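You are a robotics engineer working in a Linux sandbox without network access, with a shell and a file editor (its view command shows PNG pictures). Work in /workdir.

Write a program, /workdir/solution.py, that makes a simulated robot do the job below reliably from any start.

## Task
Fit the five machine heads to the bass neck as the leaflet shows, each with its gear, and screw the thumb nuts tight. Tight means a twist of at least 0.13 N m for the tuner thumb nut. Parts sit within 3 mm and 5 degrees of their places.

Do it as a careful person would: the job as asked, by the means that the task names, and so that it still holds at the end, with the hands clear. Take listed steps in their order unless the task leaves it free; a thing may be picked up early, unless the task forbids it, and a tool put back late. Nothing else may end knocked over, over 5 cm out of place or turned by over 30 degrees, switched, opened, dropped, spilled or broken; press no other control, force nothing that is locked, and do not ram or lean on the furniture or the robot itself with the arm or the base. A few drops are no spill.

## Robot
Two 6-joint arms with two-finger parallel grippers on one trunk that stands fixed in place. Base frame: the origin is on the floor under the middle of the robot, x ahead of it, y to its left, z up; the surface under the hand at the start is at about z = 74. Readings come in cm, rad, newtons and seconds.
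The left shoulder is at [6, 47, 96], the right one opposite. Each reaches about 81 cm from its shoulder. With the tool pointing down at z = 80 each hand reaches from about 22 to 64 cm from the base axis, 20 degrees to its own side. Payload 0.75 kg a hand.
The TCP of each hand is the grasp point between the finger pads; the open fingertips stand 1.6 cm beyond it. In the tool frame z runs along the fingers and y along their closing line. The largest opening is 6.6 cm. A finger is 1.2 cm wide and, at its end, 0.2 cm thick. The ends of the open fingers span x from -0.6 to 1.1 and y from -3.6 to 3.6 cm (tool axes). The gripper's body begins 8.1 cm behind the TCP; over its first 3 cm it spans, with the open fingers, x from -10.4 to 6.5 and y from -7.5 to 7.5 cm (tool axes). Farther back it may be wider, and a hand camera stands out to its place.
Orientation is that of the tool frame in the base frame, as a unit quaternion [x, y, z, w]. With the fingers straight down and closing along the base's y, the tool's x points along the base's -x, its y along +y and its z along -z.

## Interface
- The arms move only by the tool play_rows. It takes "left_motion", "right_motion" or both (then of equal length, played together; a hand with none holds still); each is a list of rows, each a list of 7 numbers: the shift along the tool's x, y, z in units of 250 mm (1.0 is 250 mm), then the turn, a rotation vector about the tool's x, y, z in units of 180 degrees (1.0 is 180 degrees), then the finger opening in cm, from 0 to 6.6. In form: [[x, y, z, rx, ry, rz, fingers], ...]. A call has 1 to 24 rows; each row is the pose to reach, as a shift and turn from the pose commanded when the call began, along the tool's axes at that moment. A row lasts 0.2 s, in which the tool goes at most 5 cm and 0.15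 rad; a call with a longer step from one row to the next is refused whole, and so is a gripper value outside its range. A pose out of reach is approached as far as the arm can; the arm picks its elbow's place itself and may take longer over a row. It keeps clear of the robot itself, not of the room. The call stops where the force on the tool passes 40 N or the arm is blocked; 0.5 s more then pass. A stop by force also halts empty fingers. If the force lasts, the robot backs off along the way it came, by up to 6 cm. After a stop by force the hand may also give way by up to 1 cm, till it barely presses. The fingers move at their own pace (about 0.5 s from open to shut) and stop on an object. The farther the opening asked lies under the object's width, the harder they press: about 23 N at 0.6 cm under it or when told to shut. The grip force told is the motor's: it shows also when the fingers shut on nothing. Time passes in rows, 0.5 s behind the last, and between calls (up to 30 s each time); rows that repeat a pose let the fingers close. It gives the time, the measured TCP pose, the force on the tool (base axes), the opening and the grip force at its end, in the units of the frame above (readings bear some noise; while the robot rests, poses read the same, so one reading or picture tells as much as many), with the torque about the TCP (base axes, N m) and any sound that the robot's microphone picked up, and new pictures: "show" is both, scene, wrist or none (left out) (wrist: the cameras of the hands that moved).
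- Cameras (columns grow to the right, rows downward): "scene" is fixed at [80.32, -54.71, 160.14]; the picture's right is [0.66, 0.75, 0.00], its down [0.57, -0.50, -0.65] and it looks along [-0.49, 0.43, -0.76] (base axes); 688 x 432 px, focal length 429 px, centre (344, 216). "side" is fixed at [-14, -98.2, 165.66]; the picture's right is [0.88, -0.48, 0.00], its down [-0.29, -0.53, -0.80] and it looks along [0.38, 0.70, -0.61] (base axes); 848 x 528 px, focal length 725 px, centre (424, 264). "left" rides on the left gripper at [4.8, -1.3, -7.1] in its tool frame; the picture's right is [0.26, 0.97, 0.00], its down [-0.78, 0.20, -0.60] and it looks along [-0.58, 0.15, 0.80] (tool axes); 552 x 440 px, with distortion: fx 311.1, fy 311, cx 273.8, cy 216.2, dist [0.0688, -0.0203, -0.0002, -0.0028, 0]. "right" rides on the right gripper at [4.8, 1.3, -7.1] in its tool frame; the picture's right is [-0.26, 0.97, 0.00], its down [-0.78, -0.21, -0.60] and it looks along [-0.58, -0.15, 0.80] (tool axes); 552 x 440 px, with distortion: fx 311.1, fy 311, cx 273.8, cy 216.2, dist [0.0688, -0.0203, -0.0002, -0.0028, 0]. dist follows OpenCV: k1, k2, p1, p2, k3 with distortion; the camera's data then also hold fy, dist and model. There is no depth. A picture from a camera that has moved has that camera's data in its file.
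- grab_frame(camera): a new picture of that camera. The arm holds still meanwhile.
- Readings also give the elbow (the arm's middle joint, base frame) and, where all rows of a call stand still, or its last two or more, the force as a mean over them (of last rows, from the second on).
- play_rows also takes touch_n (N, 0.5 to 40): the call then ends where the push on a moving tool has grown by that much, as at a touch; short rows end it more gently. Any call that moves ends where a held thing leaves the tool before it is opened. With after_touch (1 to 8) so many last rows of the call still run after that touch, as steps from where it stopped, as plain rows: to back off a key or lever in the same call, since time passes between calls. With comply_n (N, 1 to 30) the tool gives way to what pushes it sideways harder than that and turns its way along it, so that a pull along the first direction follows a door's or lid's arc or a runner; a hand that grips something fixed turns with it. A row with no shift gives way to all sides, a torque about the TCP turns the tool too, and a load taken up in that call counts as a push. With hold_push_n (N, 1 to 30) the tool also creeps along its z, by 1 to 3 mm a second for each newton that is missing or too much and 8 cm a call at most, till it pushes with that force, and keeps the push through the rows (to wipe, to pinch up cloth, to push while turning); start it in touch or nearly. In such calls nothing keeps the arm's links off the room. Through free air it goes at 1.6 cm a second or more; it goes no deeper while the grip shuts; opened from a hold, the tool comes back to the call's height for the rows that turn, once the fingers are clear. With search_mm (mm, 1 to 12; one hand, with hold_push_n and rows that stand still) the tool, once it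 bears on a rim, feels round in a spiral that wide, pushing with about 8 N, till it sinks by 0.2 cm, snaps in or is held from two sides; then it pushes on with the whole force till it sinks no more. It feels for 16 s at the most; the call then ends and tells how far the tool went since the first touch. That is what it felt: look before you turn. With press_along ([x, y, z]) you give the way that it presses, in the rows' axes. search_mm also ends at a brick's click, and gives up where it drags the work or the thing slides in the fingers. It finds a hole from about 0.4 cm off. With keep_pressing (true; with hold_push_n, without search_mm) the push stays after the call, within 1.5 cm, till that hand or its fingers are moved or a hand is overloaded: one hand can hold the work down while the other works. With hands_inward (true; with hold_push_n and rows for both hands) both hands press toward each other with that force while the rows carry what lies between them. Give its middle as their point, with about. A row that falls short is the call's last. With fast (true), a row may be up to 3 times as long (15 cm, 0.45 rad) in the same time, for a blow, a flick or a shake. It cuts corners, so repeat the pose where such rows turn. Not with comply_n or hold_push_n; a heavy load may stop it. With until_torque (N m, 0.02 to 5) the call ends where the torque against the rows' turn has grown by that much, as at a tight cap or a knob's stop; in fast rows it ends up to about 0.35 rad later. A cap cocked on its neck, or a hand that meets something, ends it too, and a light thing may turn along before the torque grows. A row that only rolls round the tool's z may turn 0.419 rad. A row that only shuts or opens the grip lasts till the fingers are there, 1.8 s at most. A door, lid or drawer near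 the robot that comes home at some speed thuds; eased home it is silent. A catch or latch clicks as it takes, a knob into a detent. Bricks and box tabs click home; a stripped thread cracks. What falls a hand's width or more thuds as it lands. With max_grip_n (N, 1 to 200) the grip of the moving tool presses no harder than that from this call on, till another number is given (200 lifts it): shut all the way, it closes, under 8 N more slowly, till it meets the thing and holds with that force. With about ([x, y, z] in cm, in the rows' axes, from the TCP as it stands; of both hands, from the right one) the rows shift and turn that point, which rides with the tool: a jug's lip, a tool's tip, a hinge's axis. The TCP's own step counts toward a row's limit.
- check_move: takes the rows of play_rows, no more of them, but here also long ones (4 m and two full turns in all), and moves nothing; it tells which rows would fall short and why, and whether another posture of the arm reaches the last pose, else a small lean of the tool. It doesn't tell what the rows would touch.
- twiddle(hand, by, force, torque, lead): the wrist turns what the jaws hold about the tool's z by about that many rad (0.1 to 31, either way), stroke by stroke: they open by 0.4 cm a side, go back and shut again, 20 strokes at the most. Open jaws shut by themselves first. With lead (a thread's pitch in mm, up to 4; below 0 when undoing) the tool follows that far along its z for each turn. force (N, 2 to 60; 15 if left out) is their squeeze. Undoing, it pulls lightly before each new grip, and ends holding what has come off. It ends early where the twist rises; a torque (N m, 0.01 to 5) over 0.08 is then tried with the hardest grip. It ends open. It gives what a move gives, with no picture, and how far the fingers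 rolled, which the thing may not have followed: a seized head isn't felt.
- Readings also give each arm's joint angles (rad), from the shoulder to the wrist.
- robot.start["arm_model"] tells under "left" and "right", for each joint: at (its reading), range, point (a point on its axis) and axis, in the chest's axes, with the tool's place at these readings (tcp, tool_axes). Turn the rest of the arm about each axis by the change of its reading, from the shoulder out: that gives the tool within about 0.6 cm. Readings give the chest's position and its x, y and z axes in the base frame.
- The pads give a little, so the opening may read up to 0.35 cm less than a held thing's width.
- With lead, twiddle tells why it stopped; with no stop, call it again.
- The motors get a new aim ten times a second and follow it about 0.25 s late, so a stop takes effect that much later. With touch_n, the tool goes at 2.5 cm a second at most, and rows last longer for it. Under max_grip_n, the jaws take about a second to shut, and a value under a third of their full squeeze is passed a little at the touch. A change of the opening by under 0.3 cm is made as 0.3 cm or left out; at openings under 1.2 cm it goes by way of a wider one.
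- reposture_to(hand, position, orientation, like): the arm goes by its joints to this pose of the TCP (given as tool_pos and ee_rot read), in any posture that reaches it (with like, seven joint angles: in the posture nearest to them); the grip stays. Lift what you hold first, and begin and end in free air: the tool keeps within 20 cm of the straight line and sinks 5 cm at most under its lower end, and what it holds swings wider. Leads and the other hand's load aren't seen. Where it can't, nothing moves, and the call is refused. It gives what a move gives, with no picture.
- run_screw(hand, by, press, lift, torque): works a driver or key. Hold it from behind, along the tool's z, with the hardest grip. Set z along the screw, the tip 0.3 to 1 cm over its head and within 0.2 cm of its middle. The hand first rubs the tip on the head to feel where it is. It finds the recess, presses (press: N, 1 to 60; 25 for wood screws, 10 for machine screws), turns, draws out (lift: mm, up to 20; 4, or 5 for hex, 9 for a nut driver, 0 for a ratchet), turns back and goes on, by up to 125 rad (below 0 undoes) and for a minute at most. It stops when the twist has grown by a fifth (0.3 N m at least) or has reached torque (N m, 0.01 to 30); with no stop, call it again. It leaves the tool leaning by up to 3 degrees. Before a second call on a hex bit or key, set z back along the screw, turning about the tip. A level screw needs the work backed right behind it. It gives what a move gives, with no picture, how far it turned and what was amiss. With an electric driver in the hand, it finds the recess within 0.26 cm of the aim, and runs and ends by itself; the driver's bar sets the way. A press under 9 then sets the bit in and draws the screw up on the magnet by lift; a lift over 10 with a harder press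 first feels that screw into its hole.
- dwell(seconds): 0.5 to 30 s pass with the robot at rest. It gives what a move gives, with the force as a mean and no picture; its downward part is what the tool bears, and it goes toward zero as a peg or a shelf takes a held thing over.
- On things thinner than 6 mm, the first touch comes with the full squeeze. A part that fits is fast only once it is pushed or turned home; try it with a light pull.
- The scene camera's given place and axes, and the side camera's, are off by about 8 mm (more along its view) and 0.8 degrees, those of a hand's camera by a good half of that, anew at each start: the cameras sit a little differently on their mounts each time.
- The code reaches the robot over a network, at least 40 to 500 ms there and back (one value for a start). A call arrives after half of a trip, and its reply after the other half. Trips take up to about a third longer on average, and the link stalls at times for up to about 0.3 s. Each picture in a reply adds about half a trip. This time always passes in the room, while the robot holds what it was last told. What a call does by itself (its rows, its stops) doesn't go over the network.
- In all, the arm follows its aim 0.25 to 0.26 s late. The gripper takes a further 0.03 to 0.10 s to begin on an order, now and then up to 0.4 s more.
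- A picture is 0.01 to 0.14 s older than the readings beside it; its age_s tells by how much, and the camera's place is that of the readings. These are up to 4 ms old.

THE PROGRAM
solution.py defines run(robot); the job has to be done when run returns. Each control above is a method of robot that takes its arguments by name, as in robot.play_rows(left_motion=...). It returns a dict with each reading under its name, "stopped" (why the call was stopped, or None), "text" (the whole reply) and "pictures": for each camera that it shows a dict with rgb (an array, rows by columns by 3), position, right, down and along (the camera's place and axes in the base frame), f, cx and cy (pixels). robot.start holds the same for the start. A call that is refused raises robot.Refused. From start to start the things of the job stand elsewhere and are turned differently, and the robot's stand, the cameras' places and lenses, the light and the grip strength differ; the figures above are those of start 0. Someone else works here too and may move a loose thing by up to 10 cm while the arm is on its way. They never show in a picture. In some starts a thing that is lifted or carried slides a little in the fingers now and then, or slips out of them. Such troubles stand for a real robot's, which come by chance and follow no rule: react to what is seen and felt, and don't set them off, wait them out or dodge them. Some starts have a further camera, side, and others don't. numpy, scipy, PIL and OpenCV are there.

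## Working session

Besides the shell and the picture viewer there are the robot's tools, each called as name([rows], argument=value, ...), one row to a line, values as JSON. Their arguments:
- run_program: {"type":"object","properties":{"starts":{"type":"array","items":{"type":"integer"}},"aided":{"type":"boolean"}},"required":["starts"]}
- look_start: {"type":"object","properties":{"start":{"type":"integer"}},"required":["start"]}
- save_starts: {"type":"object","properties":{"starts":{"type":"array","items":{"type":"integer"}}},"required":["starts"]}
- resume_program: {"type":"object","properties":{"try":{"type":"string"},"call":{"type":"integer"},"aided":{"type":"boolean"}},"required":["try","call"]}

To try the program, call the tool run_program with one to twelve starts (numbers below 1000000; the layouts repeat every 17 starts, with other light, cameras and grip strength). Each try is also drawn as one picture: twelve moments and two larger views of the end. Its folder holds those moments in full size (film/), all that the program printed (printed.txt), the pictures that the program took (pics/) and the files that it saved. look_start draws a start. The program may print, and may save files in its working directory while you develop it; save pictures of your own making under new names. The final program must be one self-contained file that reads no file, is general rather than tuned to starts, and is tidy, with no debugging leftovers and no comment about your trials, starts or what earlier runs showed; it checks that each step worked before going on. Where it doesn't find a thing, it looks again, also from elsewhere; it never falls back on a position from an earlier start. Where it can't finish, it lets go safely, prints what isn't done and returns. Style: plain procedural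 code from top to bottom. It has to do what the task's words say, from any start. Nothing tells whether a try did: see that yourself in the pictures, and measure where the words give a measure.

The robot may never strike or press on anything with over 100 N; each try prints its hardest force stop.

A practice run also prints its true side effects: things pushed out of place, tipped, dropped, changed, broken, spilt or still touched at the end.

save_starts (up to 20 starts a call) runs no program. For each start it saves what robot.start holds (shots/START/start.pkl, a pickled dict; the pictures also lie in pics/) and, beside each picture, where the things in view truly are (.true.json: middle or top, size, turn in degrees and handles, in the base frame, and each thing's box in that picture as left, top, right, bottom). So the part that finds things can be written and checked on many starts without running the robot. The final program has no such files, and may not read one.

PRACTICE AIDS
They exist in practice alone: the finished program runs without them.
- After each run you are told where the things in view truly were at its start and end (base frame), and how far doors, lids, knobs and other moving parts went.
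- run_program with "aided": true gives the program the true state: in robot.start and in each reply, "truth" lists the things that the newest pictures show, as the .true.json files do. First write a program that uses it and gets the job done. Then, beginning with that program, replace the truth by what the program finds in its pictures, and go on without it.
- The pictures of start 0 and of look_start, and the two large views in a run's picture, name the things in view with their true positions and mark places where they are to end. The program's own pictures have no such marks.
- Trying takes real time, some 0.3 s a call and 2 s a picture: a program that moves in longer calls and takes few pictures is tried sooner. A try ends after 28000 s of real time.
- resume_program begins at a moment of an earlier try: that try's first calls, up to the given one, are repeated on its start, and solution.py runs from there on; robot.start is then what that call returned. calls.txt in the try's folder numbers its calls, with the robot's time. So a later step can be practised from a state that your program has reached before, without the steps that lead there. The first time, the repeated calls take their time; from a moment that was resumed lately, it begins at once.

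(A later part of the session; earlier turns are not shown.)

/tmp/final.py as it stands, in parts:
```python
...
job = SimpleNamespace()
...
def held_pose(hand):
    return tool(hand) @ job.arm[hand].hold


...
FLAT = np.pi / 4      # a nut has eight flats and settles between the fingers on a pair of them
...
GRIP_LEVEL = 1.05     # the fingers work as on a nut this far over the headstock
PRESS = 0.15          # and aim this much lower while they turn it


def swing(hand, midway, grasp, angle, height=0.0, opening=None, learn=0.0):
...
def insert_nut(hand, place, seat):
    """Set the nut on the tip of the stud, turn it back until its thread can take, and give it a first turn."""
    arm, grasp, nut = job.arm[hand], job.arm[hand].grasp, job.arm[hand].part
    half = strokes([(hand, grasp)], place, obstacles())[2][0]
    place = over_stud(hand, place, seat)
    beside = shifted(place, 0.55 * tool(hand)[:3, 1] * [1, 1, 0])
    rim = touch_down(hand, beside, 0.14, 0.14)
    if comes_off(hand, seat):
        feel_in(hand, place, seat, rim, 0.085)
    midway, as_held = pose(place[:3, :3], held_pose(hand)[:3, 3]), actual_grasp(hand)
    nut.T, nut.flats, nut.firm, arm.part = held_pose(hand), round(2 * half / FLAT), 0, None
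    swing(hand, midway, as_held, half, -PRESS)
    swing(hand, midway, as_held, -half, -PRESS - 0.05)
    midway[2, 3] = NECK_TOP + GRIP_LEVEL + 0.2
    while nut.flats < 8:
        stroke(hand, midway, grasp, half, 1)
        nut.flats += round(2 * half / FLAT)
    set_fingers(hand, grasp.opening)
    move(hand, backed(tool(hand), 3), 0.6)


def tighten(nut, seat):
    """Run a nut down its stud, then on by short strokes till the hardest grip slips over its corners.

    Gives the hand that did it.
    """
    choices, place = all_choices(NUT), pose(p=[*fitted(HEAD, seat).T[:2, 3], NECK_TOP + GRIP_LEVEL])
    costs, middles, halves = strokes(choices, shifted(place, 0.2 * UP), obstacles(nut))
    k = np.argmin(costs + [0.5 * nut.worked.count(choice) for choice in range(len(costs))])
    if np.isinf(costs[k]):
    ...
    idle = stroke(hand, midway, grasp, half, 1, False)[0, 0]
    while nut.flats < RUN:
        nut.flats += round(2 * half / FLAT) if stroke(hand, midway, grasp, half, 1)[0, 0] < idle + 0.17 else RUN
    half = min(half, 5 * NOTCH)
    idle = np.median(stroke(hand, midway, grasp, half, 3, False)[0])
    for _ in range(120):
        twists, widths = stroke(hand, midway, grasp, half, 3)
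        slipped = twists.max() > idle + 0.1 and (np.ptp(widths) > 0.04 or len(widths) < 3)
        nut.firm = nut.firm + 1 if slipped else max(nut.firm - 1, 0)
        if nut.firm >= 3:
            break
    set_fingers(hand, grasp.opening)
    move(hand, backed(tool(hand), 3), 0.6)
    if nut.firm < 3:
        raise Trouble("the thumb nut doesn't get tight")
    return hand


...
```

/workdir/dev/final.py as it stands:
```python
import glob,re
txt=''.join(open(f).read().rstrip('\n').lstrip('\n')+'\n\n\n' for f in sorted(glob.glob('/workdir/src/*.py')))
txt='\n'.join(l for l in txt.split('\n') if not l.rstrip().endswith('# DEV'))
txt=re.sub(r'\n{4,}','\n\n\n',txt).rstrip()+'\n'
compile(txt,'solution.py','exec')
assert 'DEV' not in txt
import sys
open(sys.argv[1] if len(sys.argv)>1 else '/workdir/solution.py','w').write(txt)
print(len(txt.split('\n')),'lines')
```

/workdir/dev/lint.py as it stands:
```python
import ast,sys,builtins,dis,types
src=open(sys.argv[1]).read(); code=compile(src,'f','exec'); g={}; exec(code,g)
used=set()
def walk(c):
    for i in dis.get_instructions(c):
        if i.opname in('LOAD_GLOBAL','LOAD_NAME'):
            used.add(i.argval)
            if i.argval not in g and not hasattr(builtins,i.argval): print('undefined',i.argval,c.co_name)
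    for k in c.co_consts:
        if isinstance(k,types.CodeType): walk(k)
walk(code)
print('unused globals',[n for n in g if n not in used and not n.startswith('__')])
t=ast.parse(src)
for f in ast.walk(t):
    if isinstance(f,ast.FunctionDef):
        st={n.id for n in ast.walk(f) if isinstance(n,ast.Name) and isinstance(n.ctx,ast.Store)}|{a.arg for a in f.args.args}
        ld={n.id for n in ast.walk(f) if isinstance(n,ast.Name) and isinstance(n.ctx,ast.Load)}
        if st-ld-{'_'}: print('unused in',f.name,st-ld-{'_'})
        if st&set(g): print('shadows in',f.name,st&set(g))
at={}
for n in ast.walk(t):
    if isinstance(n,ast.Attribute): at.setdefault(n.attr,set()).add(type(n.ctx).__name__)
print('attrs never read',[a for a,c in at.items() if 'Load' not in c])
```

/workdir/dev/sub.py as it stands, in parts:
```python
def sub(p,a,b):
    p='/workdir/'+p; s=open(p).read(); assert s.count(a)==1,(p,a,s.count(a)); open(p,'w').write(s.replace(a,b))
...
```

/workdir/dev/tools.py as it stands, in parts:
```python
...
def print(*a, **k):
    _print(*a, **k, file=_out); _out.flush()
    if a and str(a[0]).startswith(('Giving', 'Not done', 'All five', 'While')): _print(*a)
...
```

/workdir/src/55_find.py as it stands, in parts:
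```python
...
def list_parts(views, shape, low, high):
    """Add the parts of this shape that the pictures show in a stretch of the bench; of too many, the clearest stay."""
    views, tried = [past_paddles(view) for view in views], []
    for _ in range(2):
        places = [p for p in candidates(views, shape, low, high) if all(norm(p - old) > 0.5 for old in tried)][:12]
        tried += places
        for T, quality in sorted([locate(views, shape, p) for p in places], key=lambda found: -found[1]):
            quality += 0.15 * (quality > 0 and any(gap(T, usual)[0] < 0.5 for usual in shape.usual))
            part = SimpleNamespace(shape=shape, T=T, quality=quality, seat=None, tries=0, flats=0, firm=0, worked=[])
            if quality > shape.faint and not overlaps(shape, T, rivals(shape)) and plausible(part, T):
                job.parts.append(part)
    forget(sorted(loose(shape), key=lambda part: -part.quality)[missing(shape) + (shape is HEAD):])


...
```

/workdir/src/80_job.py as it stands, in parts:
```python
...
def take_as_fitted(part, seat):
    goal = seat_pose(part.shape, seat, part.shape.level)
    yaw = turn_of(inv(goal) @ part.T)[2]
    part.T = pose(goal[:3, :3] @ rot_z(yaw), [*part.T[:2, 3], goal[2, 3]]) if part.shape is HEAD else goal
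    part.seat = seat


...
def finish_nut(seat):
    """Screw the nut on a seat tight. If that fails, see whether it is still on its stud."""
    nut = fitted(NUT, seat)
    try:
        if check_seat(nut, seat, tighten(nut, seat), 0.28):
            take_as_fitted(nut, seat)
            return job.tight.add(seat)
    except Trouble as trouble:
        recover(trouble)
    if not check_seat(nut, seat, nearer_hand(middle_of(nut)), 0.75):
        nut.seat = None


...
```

```bash
cd /workdir && python3 - <<'EOF'
exec(open('/workdir/dev/sub.py').read())
sub('src/70_screw.py','''PRESS = 0.15          # and aim this much lower while they turn it
''','''PRESS = 0.15          # and aim this much lower while they turn it
TIGHT = 0.13          # the twist, in N m, from which a nut counts as tight
''')
sub('src/70_screw.py','nut.T, nut.flats, nut.firm, arm.part = held_pose(hand), round(2 * half / FLAT), 0, None','nut.T, nut.flats, nut.slips, arm.part = held_pose(hand), round(2 * half / FLAT), [], None')
sub('src/70_screw.py','''def tighten(nut, seat):''','''def is_tight(nut):
    """Whether the grip has slipped on the nut at enough twist. With little to spare, it takes more slips."""
    return len(nut.slips) >= 3 and max(nut.slips) > TIGHT + 0.05 * (len(nut.slips) < 7)


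def tighten(nut, seat):''')
sub('src/70_screw.py','''        nut.firm = nut.firm + 1 if slipped else max(nut.firm - 1, 0)
        print('   firm', nut.firm)  # DEV
        if nut.firm >= 3:
''','''        nut.slips = nut.slips + [twists.max() - idle] if slipped else nut.slips[:-1]
        print('   firm', len(nut.slips))  # DEV
        if is_tight(nut):
''')
sub('src/70_screw.py','    if nut.firm < 3:','    if not is_tight(nut):')
sub('src/55_find.py','flats=0, firm=0, worked=[])','flats=0, slips=[], worked=[])')
sub('src/80_job.py','''            take_as_fitted(nut, seat)
            return job.tight.add(seat)
''','''            print("The thumb nut at hole %d is tight: %.2f N m." % (seat + 1, max(nut.slips)))
            take_as_fitted(nut, seat)
            return job.tight.add(seat)
''')
EOF
grep -n "firm" src/*.py; python3 dev/final.py /tmp/final.py; python3 dev/lint.py /tmp/final.py; wc -l /tmp/final.py; cat src/20_arm.py src/65_handle.py
```

```text
src/50_shapes.py:25:# it usually stands. A fit above faint gets a part listed, and a close look must confirm it with one above clear.
src/70_screw.py:91:        print('   firm', len(nut.slips))  # DEV
2176 lines
unused globals ['run']
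attrs never read []
2175 /tmp/final.py
# ---------------------------------------------------------------- the arms

SIDE = {"left": -1, "right": 1}
OTHER = {"left": "right", "right": "left"}
UPPER_ARM, FOREARM, HAND, ELBOW_OFFSET = 30.59, 30.0, 19.975, 0.1974
LOWEST = np.array([-2.95, -1.7, 0.42, -2.95, 0.16, -2.98])
HIGHEST = np.array([2.95, 1.2, 2.98, 2.95, 2.14, 2.98])
FRICTION = np.array([4.3, 14.0, 5.5, 2.0, 1.5, 4.5]) / 1000   # rad by which a joint trails its aim
WIDE = 6.6


def shoulder(hand):
    return np.array([6.0, -47.0 * SIDE[hand], 96.0])


def links(hand, q):
    """Axis and place of each joint, and the tool's pose, in the base frame."""
    s, start = SIDE[hand], shoulder(hand)
    A = rot_z(s * q[0])
    elbow = start + A @ rot_y(q[1] + ELBOW_OFFSET)[:, 2] * UPPER_ARM
    B = A @ rot_y(q[1] + q[2])
    wrist = elbow + B[:, 2] * FOREARM
    C = B @ rot_z(s * q[3])
    R = C @ rot_y(q[4]) @ rot_z(s * q[5])
    axes = np.array([s * UP, A[:, 1], A[:, 1], s * B[:, 2], C[:, 1], s * R[:, 2]])
    return axes, np.array([start, start, elbow, wrist, wrist, wrist]), pose(R, wrist + R[:, 2] * HAND)


def forward(hand, q):
    return links(hand, q)[2]


def jacobian(hand, q):
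    axes, places, T = links(hand, q)
    return np.vstack([np.cross(axes, T[:3, 3] - places).T, axes.T])


def inverse(hand, T):
    """Joint angles for one or many tool poses in the base frame; a stretched arm if too far."""
    s = SIDE[hand]
    w = T[..., :3, 3] - T[..., :3, 2] * HAND - shoulder(hand)
    d = norm(w, axis=-1)
    bearing, slope = np.arctan2(w[..., 1], w[..., 0]), np.arccos(w[..., 2] / d)
    a = np.arccos(np.clip((UPPER_ARM ** 2 + d * d - FOREARM ** 2) / (2 * UPPER_ARM * d), -1, 1))
    b = np.arccos(np.clip((FOREARM ** 2 + d * d - UPPER_ARM ** 2) / (2 * FOREARM * d), -1, 1))
    forearm = Rotation.from_euler("ZY", np.stack([bearing, slope + b], -1)).as_matrix()
    M = np.swapaxes(forearm, -1, -2) @ T[..., :3, :3]
    return np.stack([s * bearing, slope - a - ELBOW_OFFSET, a + b + ELBOW_OFFSET,
                     s * np.arctan2(M[..., 1, 2], M[..., 0, 2]), np.arccos(np.clip(M[..., 2, 2], -1, 1)),
                     s * np.arctan2(M[..., 2, 1], -M[..., 2, 0])], -1)


def slack(q):
    """How far the joint nearest to the end of its useful range is from it."""
    return (np.minimum(q - LOWEST, HIGHEST - q) * [1, 1.5, 0.6, 1, 1, 1]).min(-1)


def true_pose(hand, q, calibration=None):
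    """Where the tool truly is on the board when its joints read q."""
    c = job.arm[hand].calibration if calibration is None else calibration
    return shifted(forward(hand, q + c[:6]), -c[12:15])


def joints_for(hand, T):
    """The joint readings that truly put the tool at T."""
    c = job.arm[hand].calibration
    return inverse(hand, shifted(T, c[12:15])) - c[:6]


def tool(hand):
    return true_pose(hand, job.arm[hand].q)


def note(reply):
    job.reply = reply
    for hand, arm in job.arm.items():
        arm.read = pose(Rotation.from_quat(reply[hand + "_ee_rot"]).as_matrix(), reply[hand + "_tool_pos"])
        arm.joints = np.delete(reply[hand + "_joint angles"], 2)
        arm.q, arm.width = reading(hand, arm.read), reply[hand + "_width"]
        arm.moment = np.array(reply[hand + "_moment"])
        arm.force = np.array(reply[hand + "_contact_force"])  # DEV


def reading(hand, T):
    """The joint angles of a pose that the arm has just read, with its wrist bent as it is."""
    q = inverse(hand, T)
    if job.arm[hand].joints[4] < 0:
        q[3:] = wrap(q[3] + np.pi), -q[4], wrap(q[5] + np.pi)
    return q


def play(hand, aims, openings=None, **options):
    """Send tool aims (base frame) as rows. Gives the reason if the robot stopped."""
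    arm = job.arm[hand]
    openings = np.broadcast_to(arm.opening if openings is None else openings, len(aims))
    show, done = options.pop("show", None), 0
    while done < len(aims):
        rows = []
        for aim, opening in zip(aims[done:done + 24], openings[done:]):
            D = inv(arm.aim) @ aim
            if norm(turn_of(D)) > 2.6:
                break
            rows.append([round(float(v), 8) for v in (*D[:3, 3] / 25, *turn_of(D) / np.pi, opening)])
        done += len(rows)
        if show and done == len(aims):
            options["show"] = show
        try:
            note(job.robot.play_rows(**{hand + "_motion": rows}, **options))
        except job.robot.Refused as refusal:
            raise Trouble("a move of the %s hand was refused: %s" % (hand, refusal))
        arm.aim, arm.opening = aims[done - 1], float(openings[done - 1])
        if job.reply["stopped"] or "out of reach" in job.reply["text"]:
            arm.aim, arm.bias = arm.read, np.zeros(6)
            return job.reply["stopped"] or "out of reach"
    return None


def friction(q):
    """The shoulder's friction grows with the arm's outreach."""
    outreach = UPPER_ARM * np.sin(q[1] + ELBOW_OFFSET) + FOREARM * np.sin(q[1] + q[2])
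    return FRICTION * [1, np.clip(outreach / 50, 0.3, 1.2), 1, 1, 1, 1]


def aims_for(hand, path):
    """Aims that lead through these joint readings, each joint ahead by its friction and its usual miss."""
    arm = job.arm[hand]
    last, aims = arm.q.copy(), []
    for q in path:
        moves = abs(q - last) > 0.0003
        arm.way[moves], last[moves] = np.sign(q - last)[moves], q[moves]
        aim, before = forward(hand, q + arm.bias + arm.way * friction(q)), aims[-1] if aims else arm.aim
        steps = int(max(gap(before, aim) / np.array([4.8, 0.145]))) + 1
        aims += [blend(before, aim, (k + 1) / steps) for k in range(steps)]
    return aims


def follow(hand, path, opening=None, learn=0.6):
    """Set the fingers, go through joint readings and learn from the miss at the end."""
    arm, aims = job.arm[hand], aims_for(hand, path)
    q0 = arm.q  # DEV
    waits = 0 if opening in (None, arm.opening) else 2
    stopped = play(hand, [arm.aim] * waits + aims + aims[-1:], opening)
    LOG.append(dict(tag='follow', hand=hand, n=job.robot.n, q0=q0, path=np.array(path), aims=inverse(hand, np.array(aims)), q=arm.q, way=arm.way.copy(), bias=arm.bias.copy(), stopped=stopped, held=bool(arm.part), force=arm.force))  # DEV
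    if stopped:
        raise Trouble("the %s hand was stopped: %s" % (hand, stopped))
    J = jacobian(hand, arm.q) * np.repeat([1, 10], 3)[:, None]
    miss = np.linalg.solve(J.T @ J + np.eye(6), J.T @ J @ wrap(path[-1] - arm.q))
    arm.bias = np.clip(arm.bias + learn * miss, -0.04, 0.04)


def move(hand, goal, step=1.0, learn=0.6):
    """Move the tool straight to the goal."""
    start, q = tool(hand), job.arm[hand].q
    n = int(max(*gap(start, goal) / np.array([step, 0.05 * step]), *abs(joints_for(hand, goal) - q) / 0.08)) + 1
    path = joints_for(hand, np.array([blend(start, goal, (k + 1) / n) for k in range(n)]))
    if abs(np.diff(np.vstack([q, path]), axis=0)).max() > 0.6 or slack(path).min() < min(slack(q) - 0.02, -0.08):
        raise Trouble("the %s arm can't go straight there" % hand)
    follow(hand, path, learn=learn)


def settle(hand, goal, near):
    """Move the tool to the goal, and again while it stays farther off than near."""
    for _ in range(4):
        move(hand, goal, 0.3)
        if gap(tool(hand), goal)[0] < near:
            return


def set_fingers(hand, opening, **options):
    play(hand, [job.arm[hand].aim] * 2, opening, **options)
    return job.arm[hand].width




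# ---------------------------------------------------------------- picking up and putting down

PINCH = pose(p=TIP - 0.4 * UP)


def held_pose(hand):
    return tool(hand) @ job.arm[hand].hold


def grips(hand, grasp):
    """Whether the fingers stand as wide as this grasp needs."""
    return -min(0.5, grasp.width / 4) < job.arm[hand].width - grasp.width < 0.15


def note_hold(hand, T):
    """The fingers have shut on a part at T, which has centred it between them."""
    arm = job.arm[hand]
    meant = inv(arm.grasp.T)
    arm.hold = shifted(meant, (inv(tool(hand)) @ T - meant)[:3, 3] * [1, 0, 1])
    arm.first = arm.hold  # DEV


def check_hold(hand):
    """Look at the part in the fingers and note how it sits there. Gives the picture.

    A machine head mirrors the wood, so only a very clear fit counts as long as it seems to sit as before.
    """
    arm, view = job.arm[hand], snap(hand)
    shape, sights = arm.part.shape, in_hand([view])
    fits = [fit(shape, sights, arm.hold, shape.slide, (4, 3, 2), PINCH)]
    steady = fits[0][1] > 0.47 and gap(fits[0][0], arm.hold)[1] < 0.17
    for swings in (np.linspace(-1, 1, 9), np.linspace(1.25, 2 * np.pi - 1.25, 16)):
        if shape is HEAD and max(share for _, share in fits) < 0.7:
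            swung = [turned(arm.hold, [0, a, 0], PINCH[:3, 3]) for a in swings]
            fits += [fit(shape, sights, T, shape.slide, (10, 8, 6, 4, 3, 2), PINCH) for T in swung]
    hold, share = max(fits, key=lambda found: found[1] * cover(sights, shape, found[0])[0])
    n = len(outline(view, sights[0][1] @ hold, shape)[0])
    if n > (50 if shape is HEAD else 100) and share > (0.77 if shape is HEAD and steady else 0.5):
        arm.hold = hold
    arm.part.T = held_pose(hand)
    keep(view, 'hold', held=arm.hold, shape=shape.look, first=arm.first); print('   hold n %d share %.2f like %.2f w %.2f' % (n, share, cover(sights, shape, arm.hold)[0], arm.width), (inv(arm.first) @ hold)[:3, 3].round(2), np.degrees(turn_of(inv(arm.first) @ hold)).round(1))  # DEV
    if not grips(hand, arm.grasp) or shape is HEAD and share <= 0.5 and not steady:
        raise Trouble("the %s has slipped in the fingers" % shape.name)
    return view


def actual_grasp(hand):
    arm = job.arm[hand]
    return SimpleNamespace(**{**vars(arm.grasp), "T": inv(arm.hold)})


def check_reach(hand, place):
    """Make sure that the part, as it now sits in the fingers, can still be brought to its place."""
    arm, grasp = job.arm[hand], actual_grasp(hand)
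    solids = eased(obstacles(), 0.15)
    crooked = gap(grasp.T, arm.grasp.T)[1] > 0.1
    if slack(joints_for(hand, np.array([place, shifted(place, arm.part.shape.rise * UP)]) @ grasp.T)).min() < -0.03 or \
            crooked and np.isinf(grasp_costs(hand, [grasp], shifted(place, 0.2 * UP)[None], solids, 1)[0, 0]):
        raise Trouble("the %s sits too crooked in the fingers" % arm.part.shape.name)


def pick(part, step):
    """Close in on the part, with a last look on the way, take it and lift it."""
    hand, grasp, shape, arm = step.hand, step.grasp, part.shape, job.arm[step.hand]
    part.T = step.start
    job.failed.append((hand, part.T @ grasp.T))
    park(OTHER[hand])
    travel(hand, backed(part.T @ grasp.T, 3), grasp.opening)
    for back in (2.0, 1.2):
        view = snap(hand)
        T, quality = refit(part, [view], shape.shift)
        keep(view, 'last', H=T, shape=shape.look); print('   last look q %.2f' % quality, (T - part.T)[:3, 3].round(2), np.degrees(gap(T, part.T)[1]).round(1))  # DEV
        if quality < 0.4 or gap(T, part.T)[0] > 0.7:
            raise Trouble("the %s no longer lies where it was seen" % shape.name)
        part.T = T
        move(hand, backed(part.T @ grasp.T, back), 0.5)
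    move(hand, backed(part.T @ grasp.T, 0.5), 0.3)
    settle(hand, part.T @ grasp.T, 0.15)
    tell(hand, 'at part', part.T @ grasp.T)  # DEV
    set_fingers(hand, 0)
    tell(hand, 'shut', part.T @ grasp.T)  # DEV
    if not grips(hand, grasp):
        raise Trouble("the fingers missed the %s" % shape.name)
    arm.part, arm.grasp = part, grasp
    note_hold(hand, part.T)
    try:
        move(hand, shifted(tool(hand), shape.lift * UP), 0.5)
    except Trouble:
        let_go(hand)
        raise
    if shape.lift < shape.rise:
        move(hand, backed(tool(hand), 2.5), 0.5)
    check_hold(hand)
    job.failed.pop()


def let_go(hand):
    """Open the fingers and draw them back."""
    arm = job.arm[hand]
    arm.part.T, arm.part = held_pose(hand), None
    set_fingers(hand, arm.grasp.opening)
    move(hand, backed(tool(hand), 3), 0.6)


def lower(hand, place, height, learn=0.6, step=0.3):
    """Bring the held part to a height over a place. Gives the height that it got to."""
    move(hand, shifted(place, height * UP) @ inv(job.arm[hand].hold), step, learn)
    tell(hand, 'lower %.2f got %s' % (height, (held_pose(hand) - place)[:3, 3].round(2)))  # DEV
    return held_pose(hand)[2, 3] - place[2, 3]


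def lift(hand, place, height):
    """Raise the held part straight up until it is about this high over a place."""
    for extra in (0, 0.3, 0.6):
        short = height - (held_pose(hand) - place)[2, 3]
        if short > 0.25:
            move(hand, shifted(tool(hand), (short + extra) * UP), 0.3, 0)
            tell(hand, 'lift %.2f got %s' % (height, (held_pose(hand) - place)[:3, 3].round(2)))  # DEV


def hover(hand, place, height):
    """Bring the held part well over a place and ease it down to the height."""
    for above in (0.2, 0.1, 0.0):
        lower(hand, place, height + above)
        if norm((held_pose(hand) - place)[:3, 3] - (height + above) * UP) < 0.1:
            break


def carry(hand, place, height):
    """Take the held part to a height over its place, and look how it sits in the fingers there."""
    check_reach(hand, place)
    travel(hand, shifted(place, height * UP) @ inv(job.arm[hand].hold))
    check_hold(hand)
    check_reach(hand, place)


def put_down(hand, place):
    """Lay the held part on the mat."""
    carry(hand, place, 3)
    lower(hand, place, 0.8, step=0.6)
    lower(hand, place, 0.0, 0)
    let_go(hand)


# ---------------------------------------------------------------- fitting the parts

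# The step by which each part is lowered to feel for its hole or stud, and at how many spots it is tried.
HEAD.probe, GEAR.probe, NUT.probe = 0.3, 0.4, 0.5
HEAD.attempts, GEAR.attempts, NUT.attempts = 12, 14, 14
SPOTS = corners(np.arange(-15, 16) * 0.03, np.arange(-15, 16) * 0.03, [0])
STUD_SPREAD = [0.12, 0.12, 0.04, 0.002, 0.002, 0.02]   # how far a fitted head may seem to be from where it was seen


def fitted(shape, seat):
    return next((part for part in job.parts if part.shape is shape and part.seat == seat), None)


def touch_down(hand, place, rim, top):
    """Lower the held part from over the top by short steps, until it is well past the rim or stands on something."""
    step = job.arm[hand].part.shape.probe
    hover(hand, place, top + 0.2)
    height = lower(hand, place, top + 0.1 - step, 0)
    for _ in range(6):
        if height < rim - 0.33:
            break
        before, height = height, lower(hand, place, max(height - step, rim - 0.25 - step), 0)
        if before - height < 0.04:
            break
    return height


def comes_off(hand, seat):
    """Lift the held part off what it stands on. A nut that has taken its thread brings the head along and goes back."""
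    part, low = job.arm[hand].part, held_pose(hand)
    lift(hand, low, 0.85)
    if part.shape is not NUT:
        return True
    head, view, part.T = fitted(HEAD, seat), snap(hand), held_pose(hand)
    risen = shifted(head.T, (part.T - low)[2, 3] * UP)
    down, up = (refit(head, [view], STUD_SPREAD, start=T)[1] for T in (head.T, risen))
    keep(view, 'hangs', H=risen); print('   hangs? down %.2f up %.2f by %.2f' % (down, up, (risen - head.T)[2, 3]))  # DEV
    if up < max(down + 0.1, 0.45):
        return True
    lower(hand, low, 0.3)
    lower(hand, low, -0.15, 0)
    return False


def feel_in(hand, place, seat, rim, depth):
    """Try the held part wherever its hole or stud is likeliest to be, until it sinks this deep below the rim."""
    shape, misses, top = job.arm[hand].part.shape, [], rim
    for _ in range(shape.attempts):
        if shape is HEAD:
            find_neck(check_hold(hand))
            place = shifted(SEATS[seat], job.neck)
            check_reach(hand, shifted(place, 0.4 * UP))
        chance = np.exp(-0.5 * (norm(SPOTS, axis=1) / 0.16) ** 2)
        for miss in misses:
            chance *= 1 - 0.9 * np.exp(-0.5 * (norm((place[:3, 3] + SPOTS - miss)[:, :2], axis=1) / 0.08) ** 2)
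        there = shifted(place, SPOTS[ndimage.gaussian_filter(chance.reshape(31, 31), 3).argmax()])
        height = touch_down(hand, there, rim, top)
        misses.append(held_pose(hand)[:3, 3])
        if height < rim - depth or not comes_off(hand, seat):
            print('IN', shape.name, 'after', len(misses) - 1, (held_pose(hand) - place)[:3, 3].round(2))  # DEV
            return there
        top = np.clip(height, rim, rim + 0.3)
    raise Trouble("the %s doesn't go in" % shape.name)


def find_neck(view):
    """Note how far the neck has shifted in its rests, from the holes that this picture shows past the parts."""
    C, arm, shifts = camera(view), job.arm[view.hand], []
    covered = hidden(view).copy()
    for part in job.parts:
        if part.seat is not None or part is arm.part:
            covered |= silhouette(view, inv(C) @ part.T, part.shape)
    covered, spots = cv2.dilate(covered, np.ones((7, 7), np.uint8)), dark_spots(view)[:, :2]
    for k, hole in enumerate(HOLES[:10]):
        pixel = project(view, apply(inv(C), hole + job.neck))
        if in_frame(view, pixel, 10) and not covered[int(pixel[1]), int(pixel[0])]:
            pixel = min([pixel, *spots], key=lambda spot: norm(spot - pixel) or 12)
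            for _ in range(2):
                pixel = None if pixel is None else hole_middle(view, C, k, pixel)
            if pixel is not None:
                shifts.append(on_level(view, C, pixel, NECK_TOP)[0] - hole)
    print('   holes', np.round(shifts, 2).tolist())  # DEV
    job.neck = np.median(shifts, 0) if shifts else job.neck


def insert_head(hand, place, seat):
    """Put the post through its hole and the pin into the small one; lower the head as far as the fingers can go."""
    release = place[2, 3] - NECK_TOP
    carry(hand, place, HEAD.rise + 0.2 - release)
    lower(hand, place, 3.8 - release)
    place = feel_in(hand, place, seat, 3.1, 0.33)
    for height in (1.7, 0.9):
        lower(hand, place, height, 0.3)
    floor = max(-apply(inv(job.arm[hand].hold), gripper_points(job.arm[hand].width))[:, 2].min(), 0)
    for yaw in (0, 0.05, -0.05, 0.1, -0.1, 0):
        if lower(hand, place @ pose(rot_z(yaw)), floor - 0.2 - 3 * abs(yaw), 0, 0.15) < floor + 0.22:
            break
    let_go(hand)


def find_stud(view, seat):
    """The foot of a machine head's stud, as this picture has it."""
    head = fitted(HEAD, seat)
    T, quality = refit(head, [view], STUD_SPREAD)
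    keep(view, 'stud', H=T); print('   stud q %.2f' % quality, (T - head.T)[:3, 3].round(2))  # DEV
    return (T if quality > 0.45 else head.T)[:3, 3]


def over_stud(hand, place, seat):
    """Bring the held gear or nut over a stud. Gives its place by where the picture shows that machine head."""
    rise = job.arm[hand].part.shape.rise
    carry(hand, place, rise)
    lower(hand, place, rise - 0.2)
    return shifted(place, find_stud(check_hold(hand), seat) - fitted(HEAD, seat).T[:3, 3])


def insert_gear(hand, place, seat):
    """Thread the gear onto the stud and let it slide down; again if the fingers feel it still up on the shoulder."""
    arm = job.arm[hand]
    for _ in range(4):
        there = feel_in(hand, over_stud(hand, place, seat), seat, 0.5, 0.28)
        set_fingers(hand, arm.grasp.opening)
        settle(hand, shifted(there, 0.08 * UP) @ arm.grasp.T, 0.15)
        set_fingers(hand, arm.grasp.width - 0.8)
        tell(hand, 'feel gear', there @ arm.grasp.T)  # DEV
        if not grips(hand, arm.grasp):
            return let_go(hand)
        set_fingers(hand, 0)
        note_hold(hand, shifted(there, -0.18 * UP))
        lift(hand, place, GEAR.rise)
    raise Trouble("the gear doesn't slide down the stud")
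```

```bash
cd /workdir && rm -rf old/src12 && cp -r src old/src12 && python3 dev/final.py && python3 dev/lint.py solution.py && cp solution.py old/final12.py && grep -n "DEV\|open(\|pickle\|checkpoint\|keep(" solution.py; head -60 solution.py
```

```text
2176 lines
unused globals ['run']
attrs never read []
"""Fit five machine heads, their gears and their thumb nuts to the bass neck.

Lengths are in cm. Places are given in the board's frame: its origin is on the floor under
the middle of the work board, x runs across the board away from the robot, y along it toward
the headstock, z up. Each arm is calibrated against the holes in the headstock and the racks.
"""
from collections import Counter
from types import SimpleNamespace

import cv2
import numpy as np
from scipy import ndimage
from scipy.spatial.transform import Rotation

inv, norm = np.linalg.inv, np.linalg.norm
UP = np.array([0.0, 0.0, 1.0])
DOWN = np.diag([-1.0, 1.0, -1.0])
job = SimpleNamespace()


class Trouble(Exception):
    """A step that did not work."""


MISHAPS = Trouble, ValueError, cv2.error   # the last two where a picture gives nothing to reckon with


# ---------------------------------------------------------------- poses

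def turn(vector):
    return cv2.Rodrigues(np.asarray(vector, float))[0]


def turn_of(R):
    return Rotation.from_matrix(R[..., :3, :3]).as_rotvec()


def rot_x(a):
    return turn([a, 0, 0])


def rot_y(a):
    return turn([0, a, 0])


def rot_z(a):
    return turn([0, 0, a])


def unit(v):
    return np.asarray(v, float) / norm(v, axis=-1, keepdims=True)


def wrap(a):
    return (a + np.pi) % (2 * np.pi) - np.pi


def pose(R=np.eye(3), p=(0, 0, 0)):
    T = np.eye(4)
    T[:3, :3], T[:3, 3] = R, p
```

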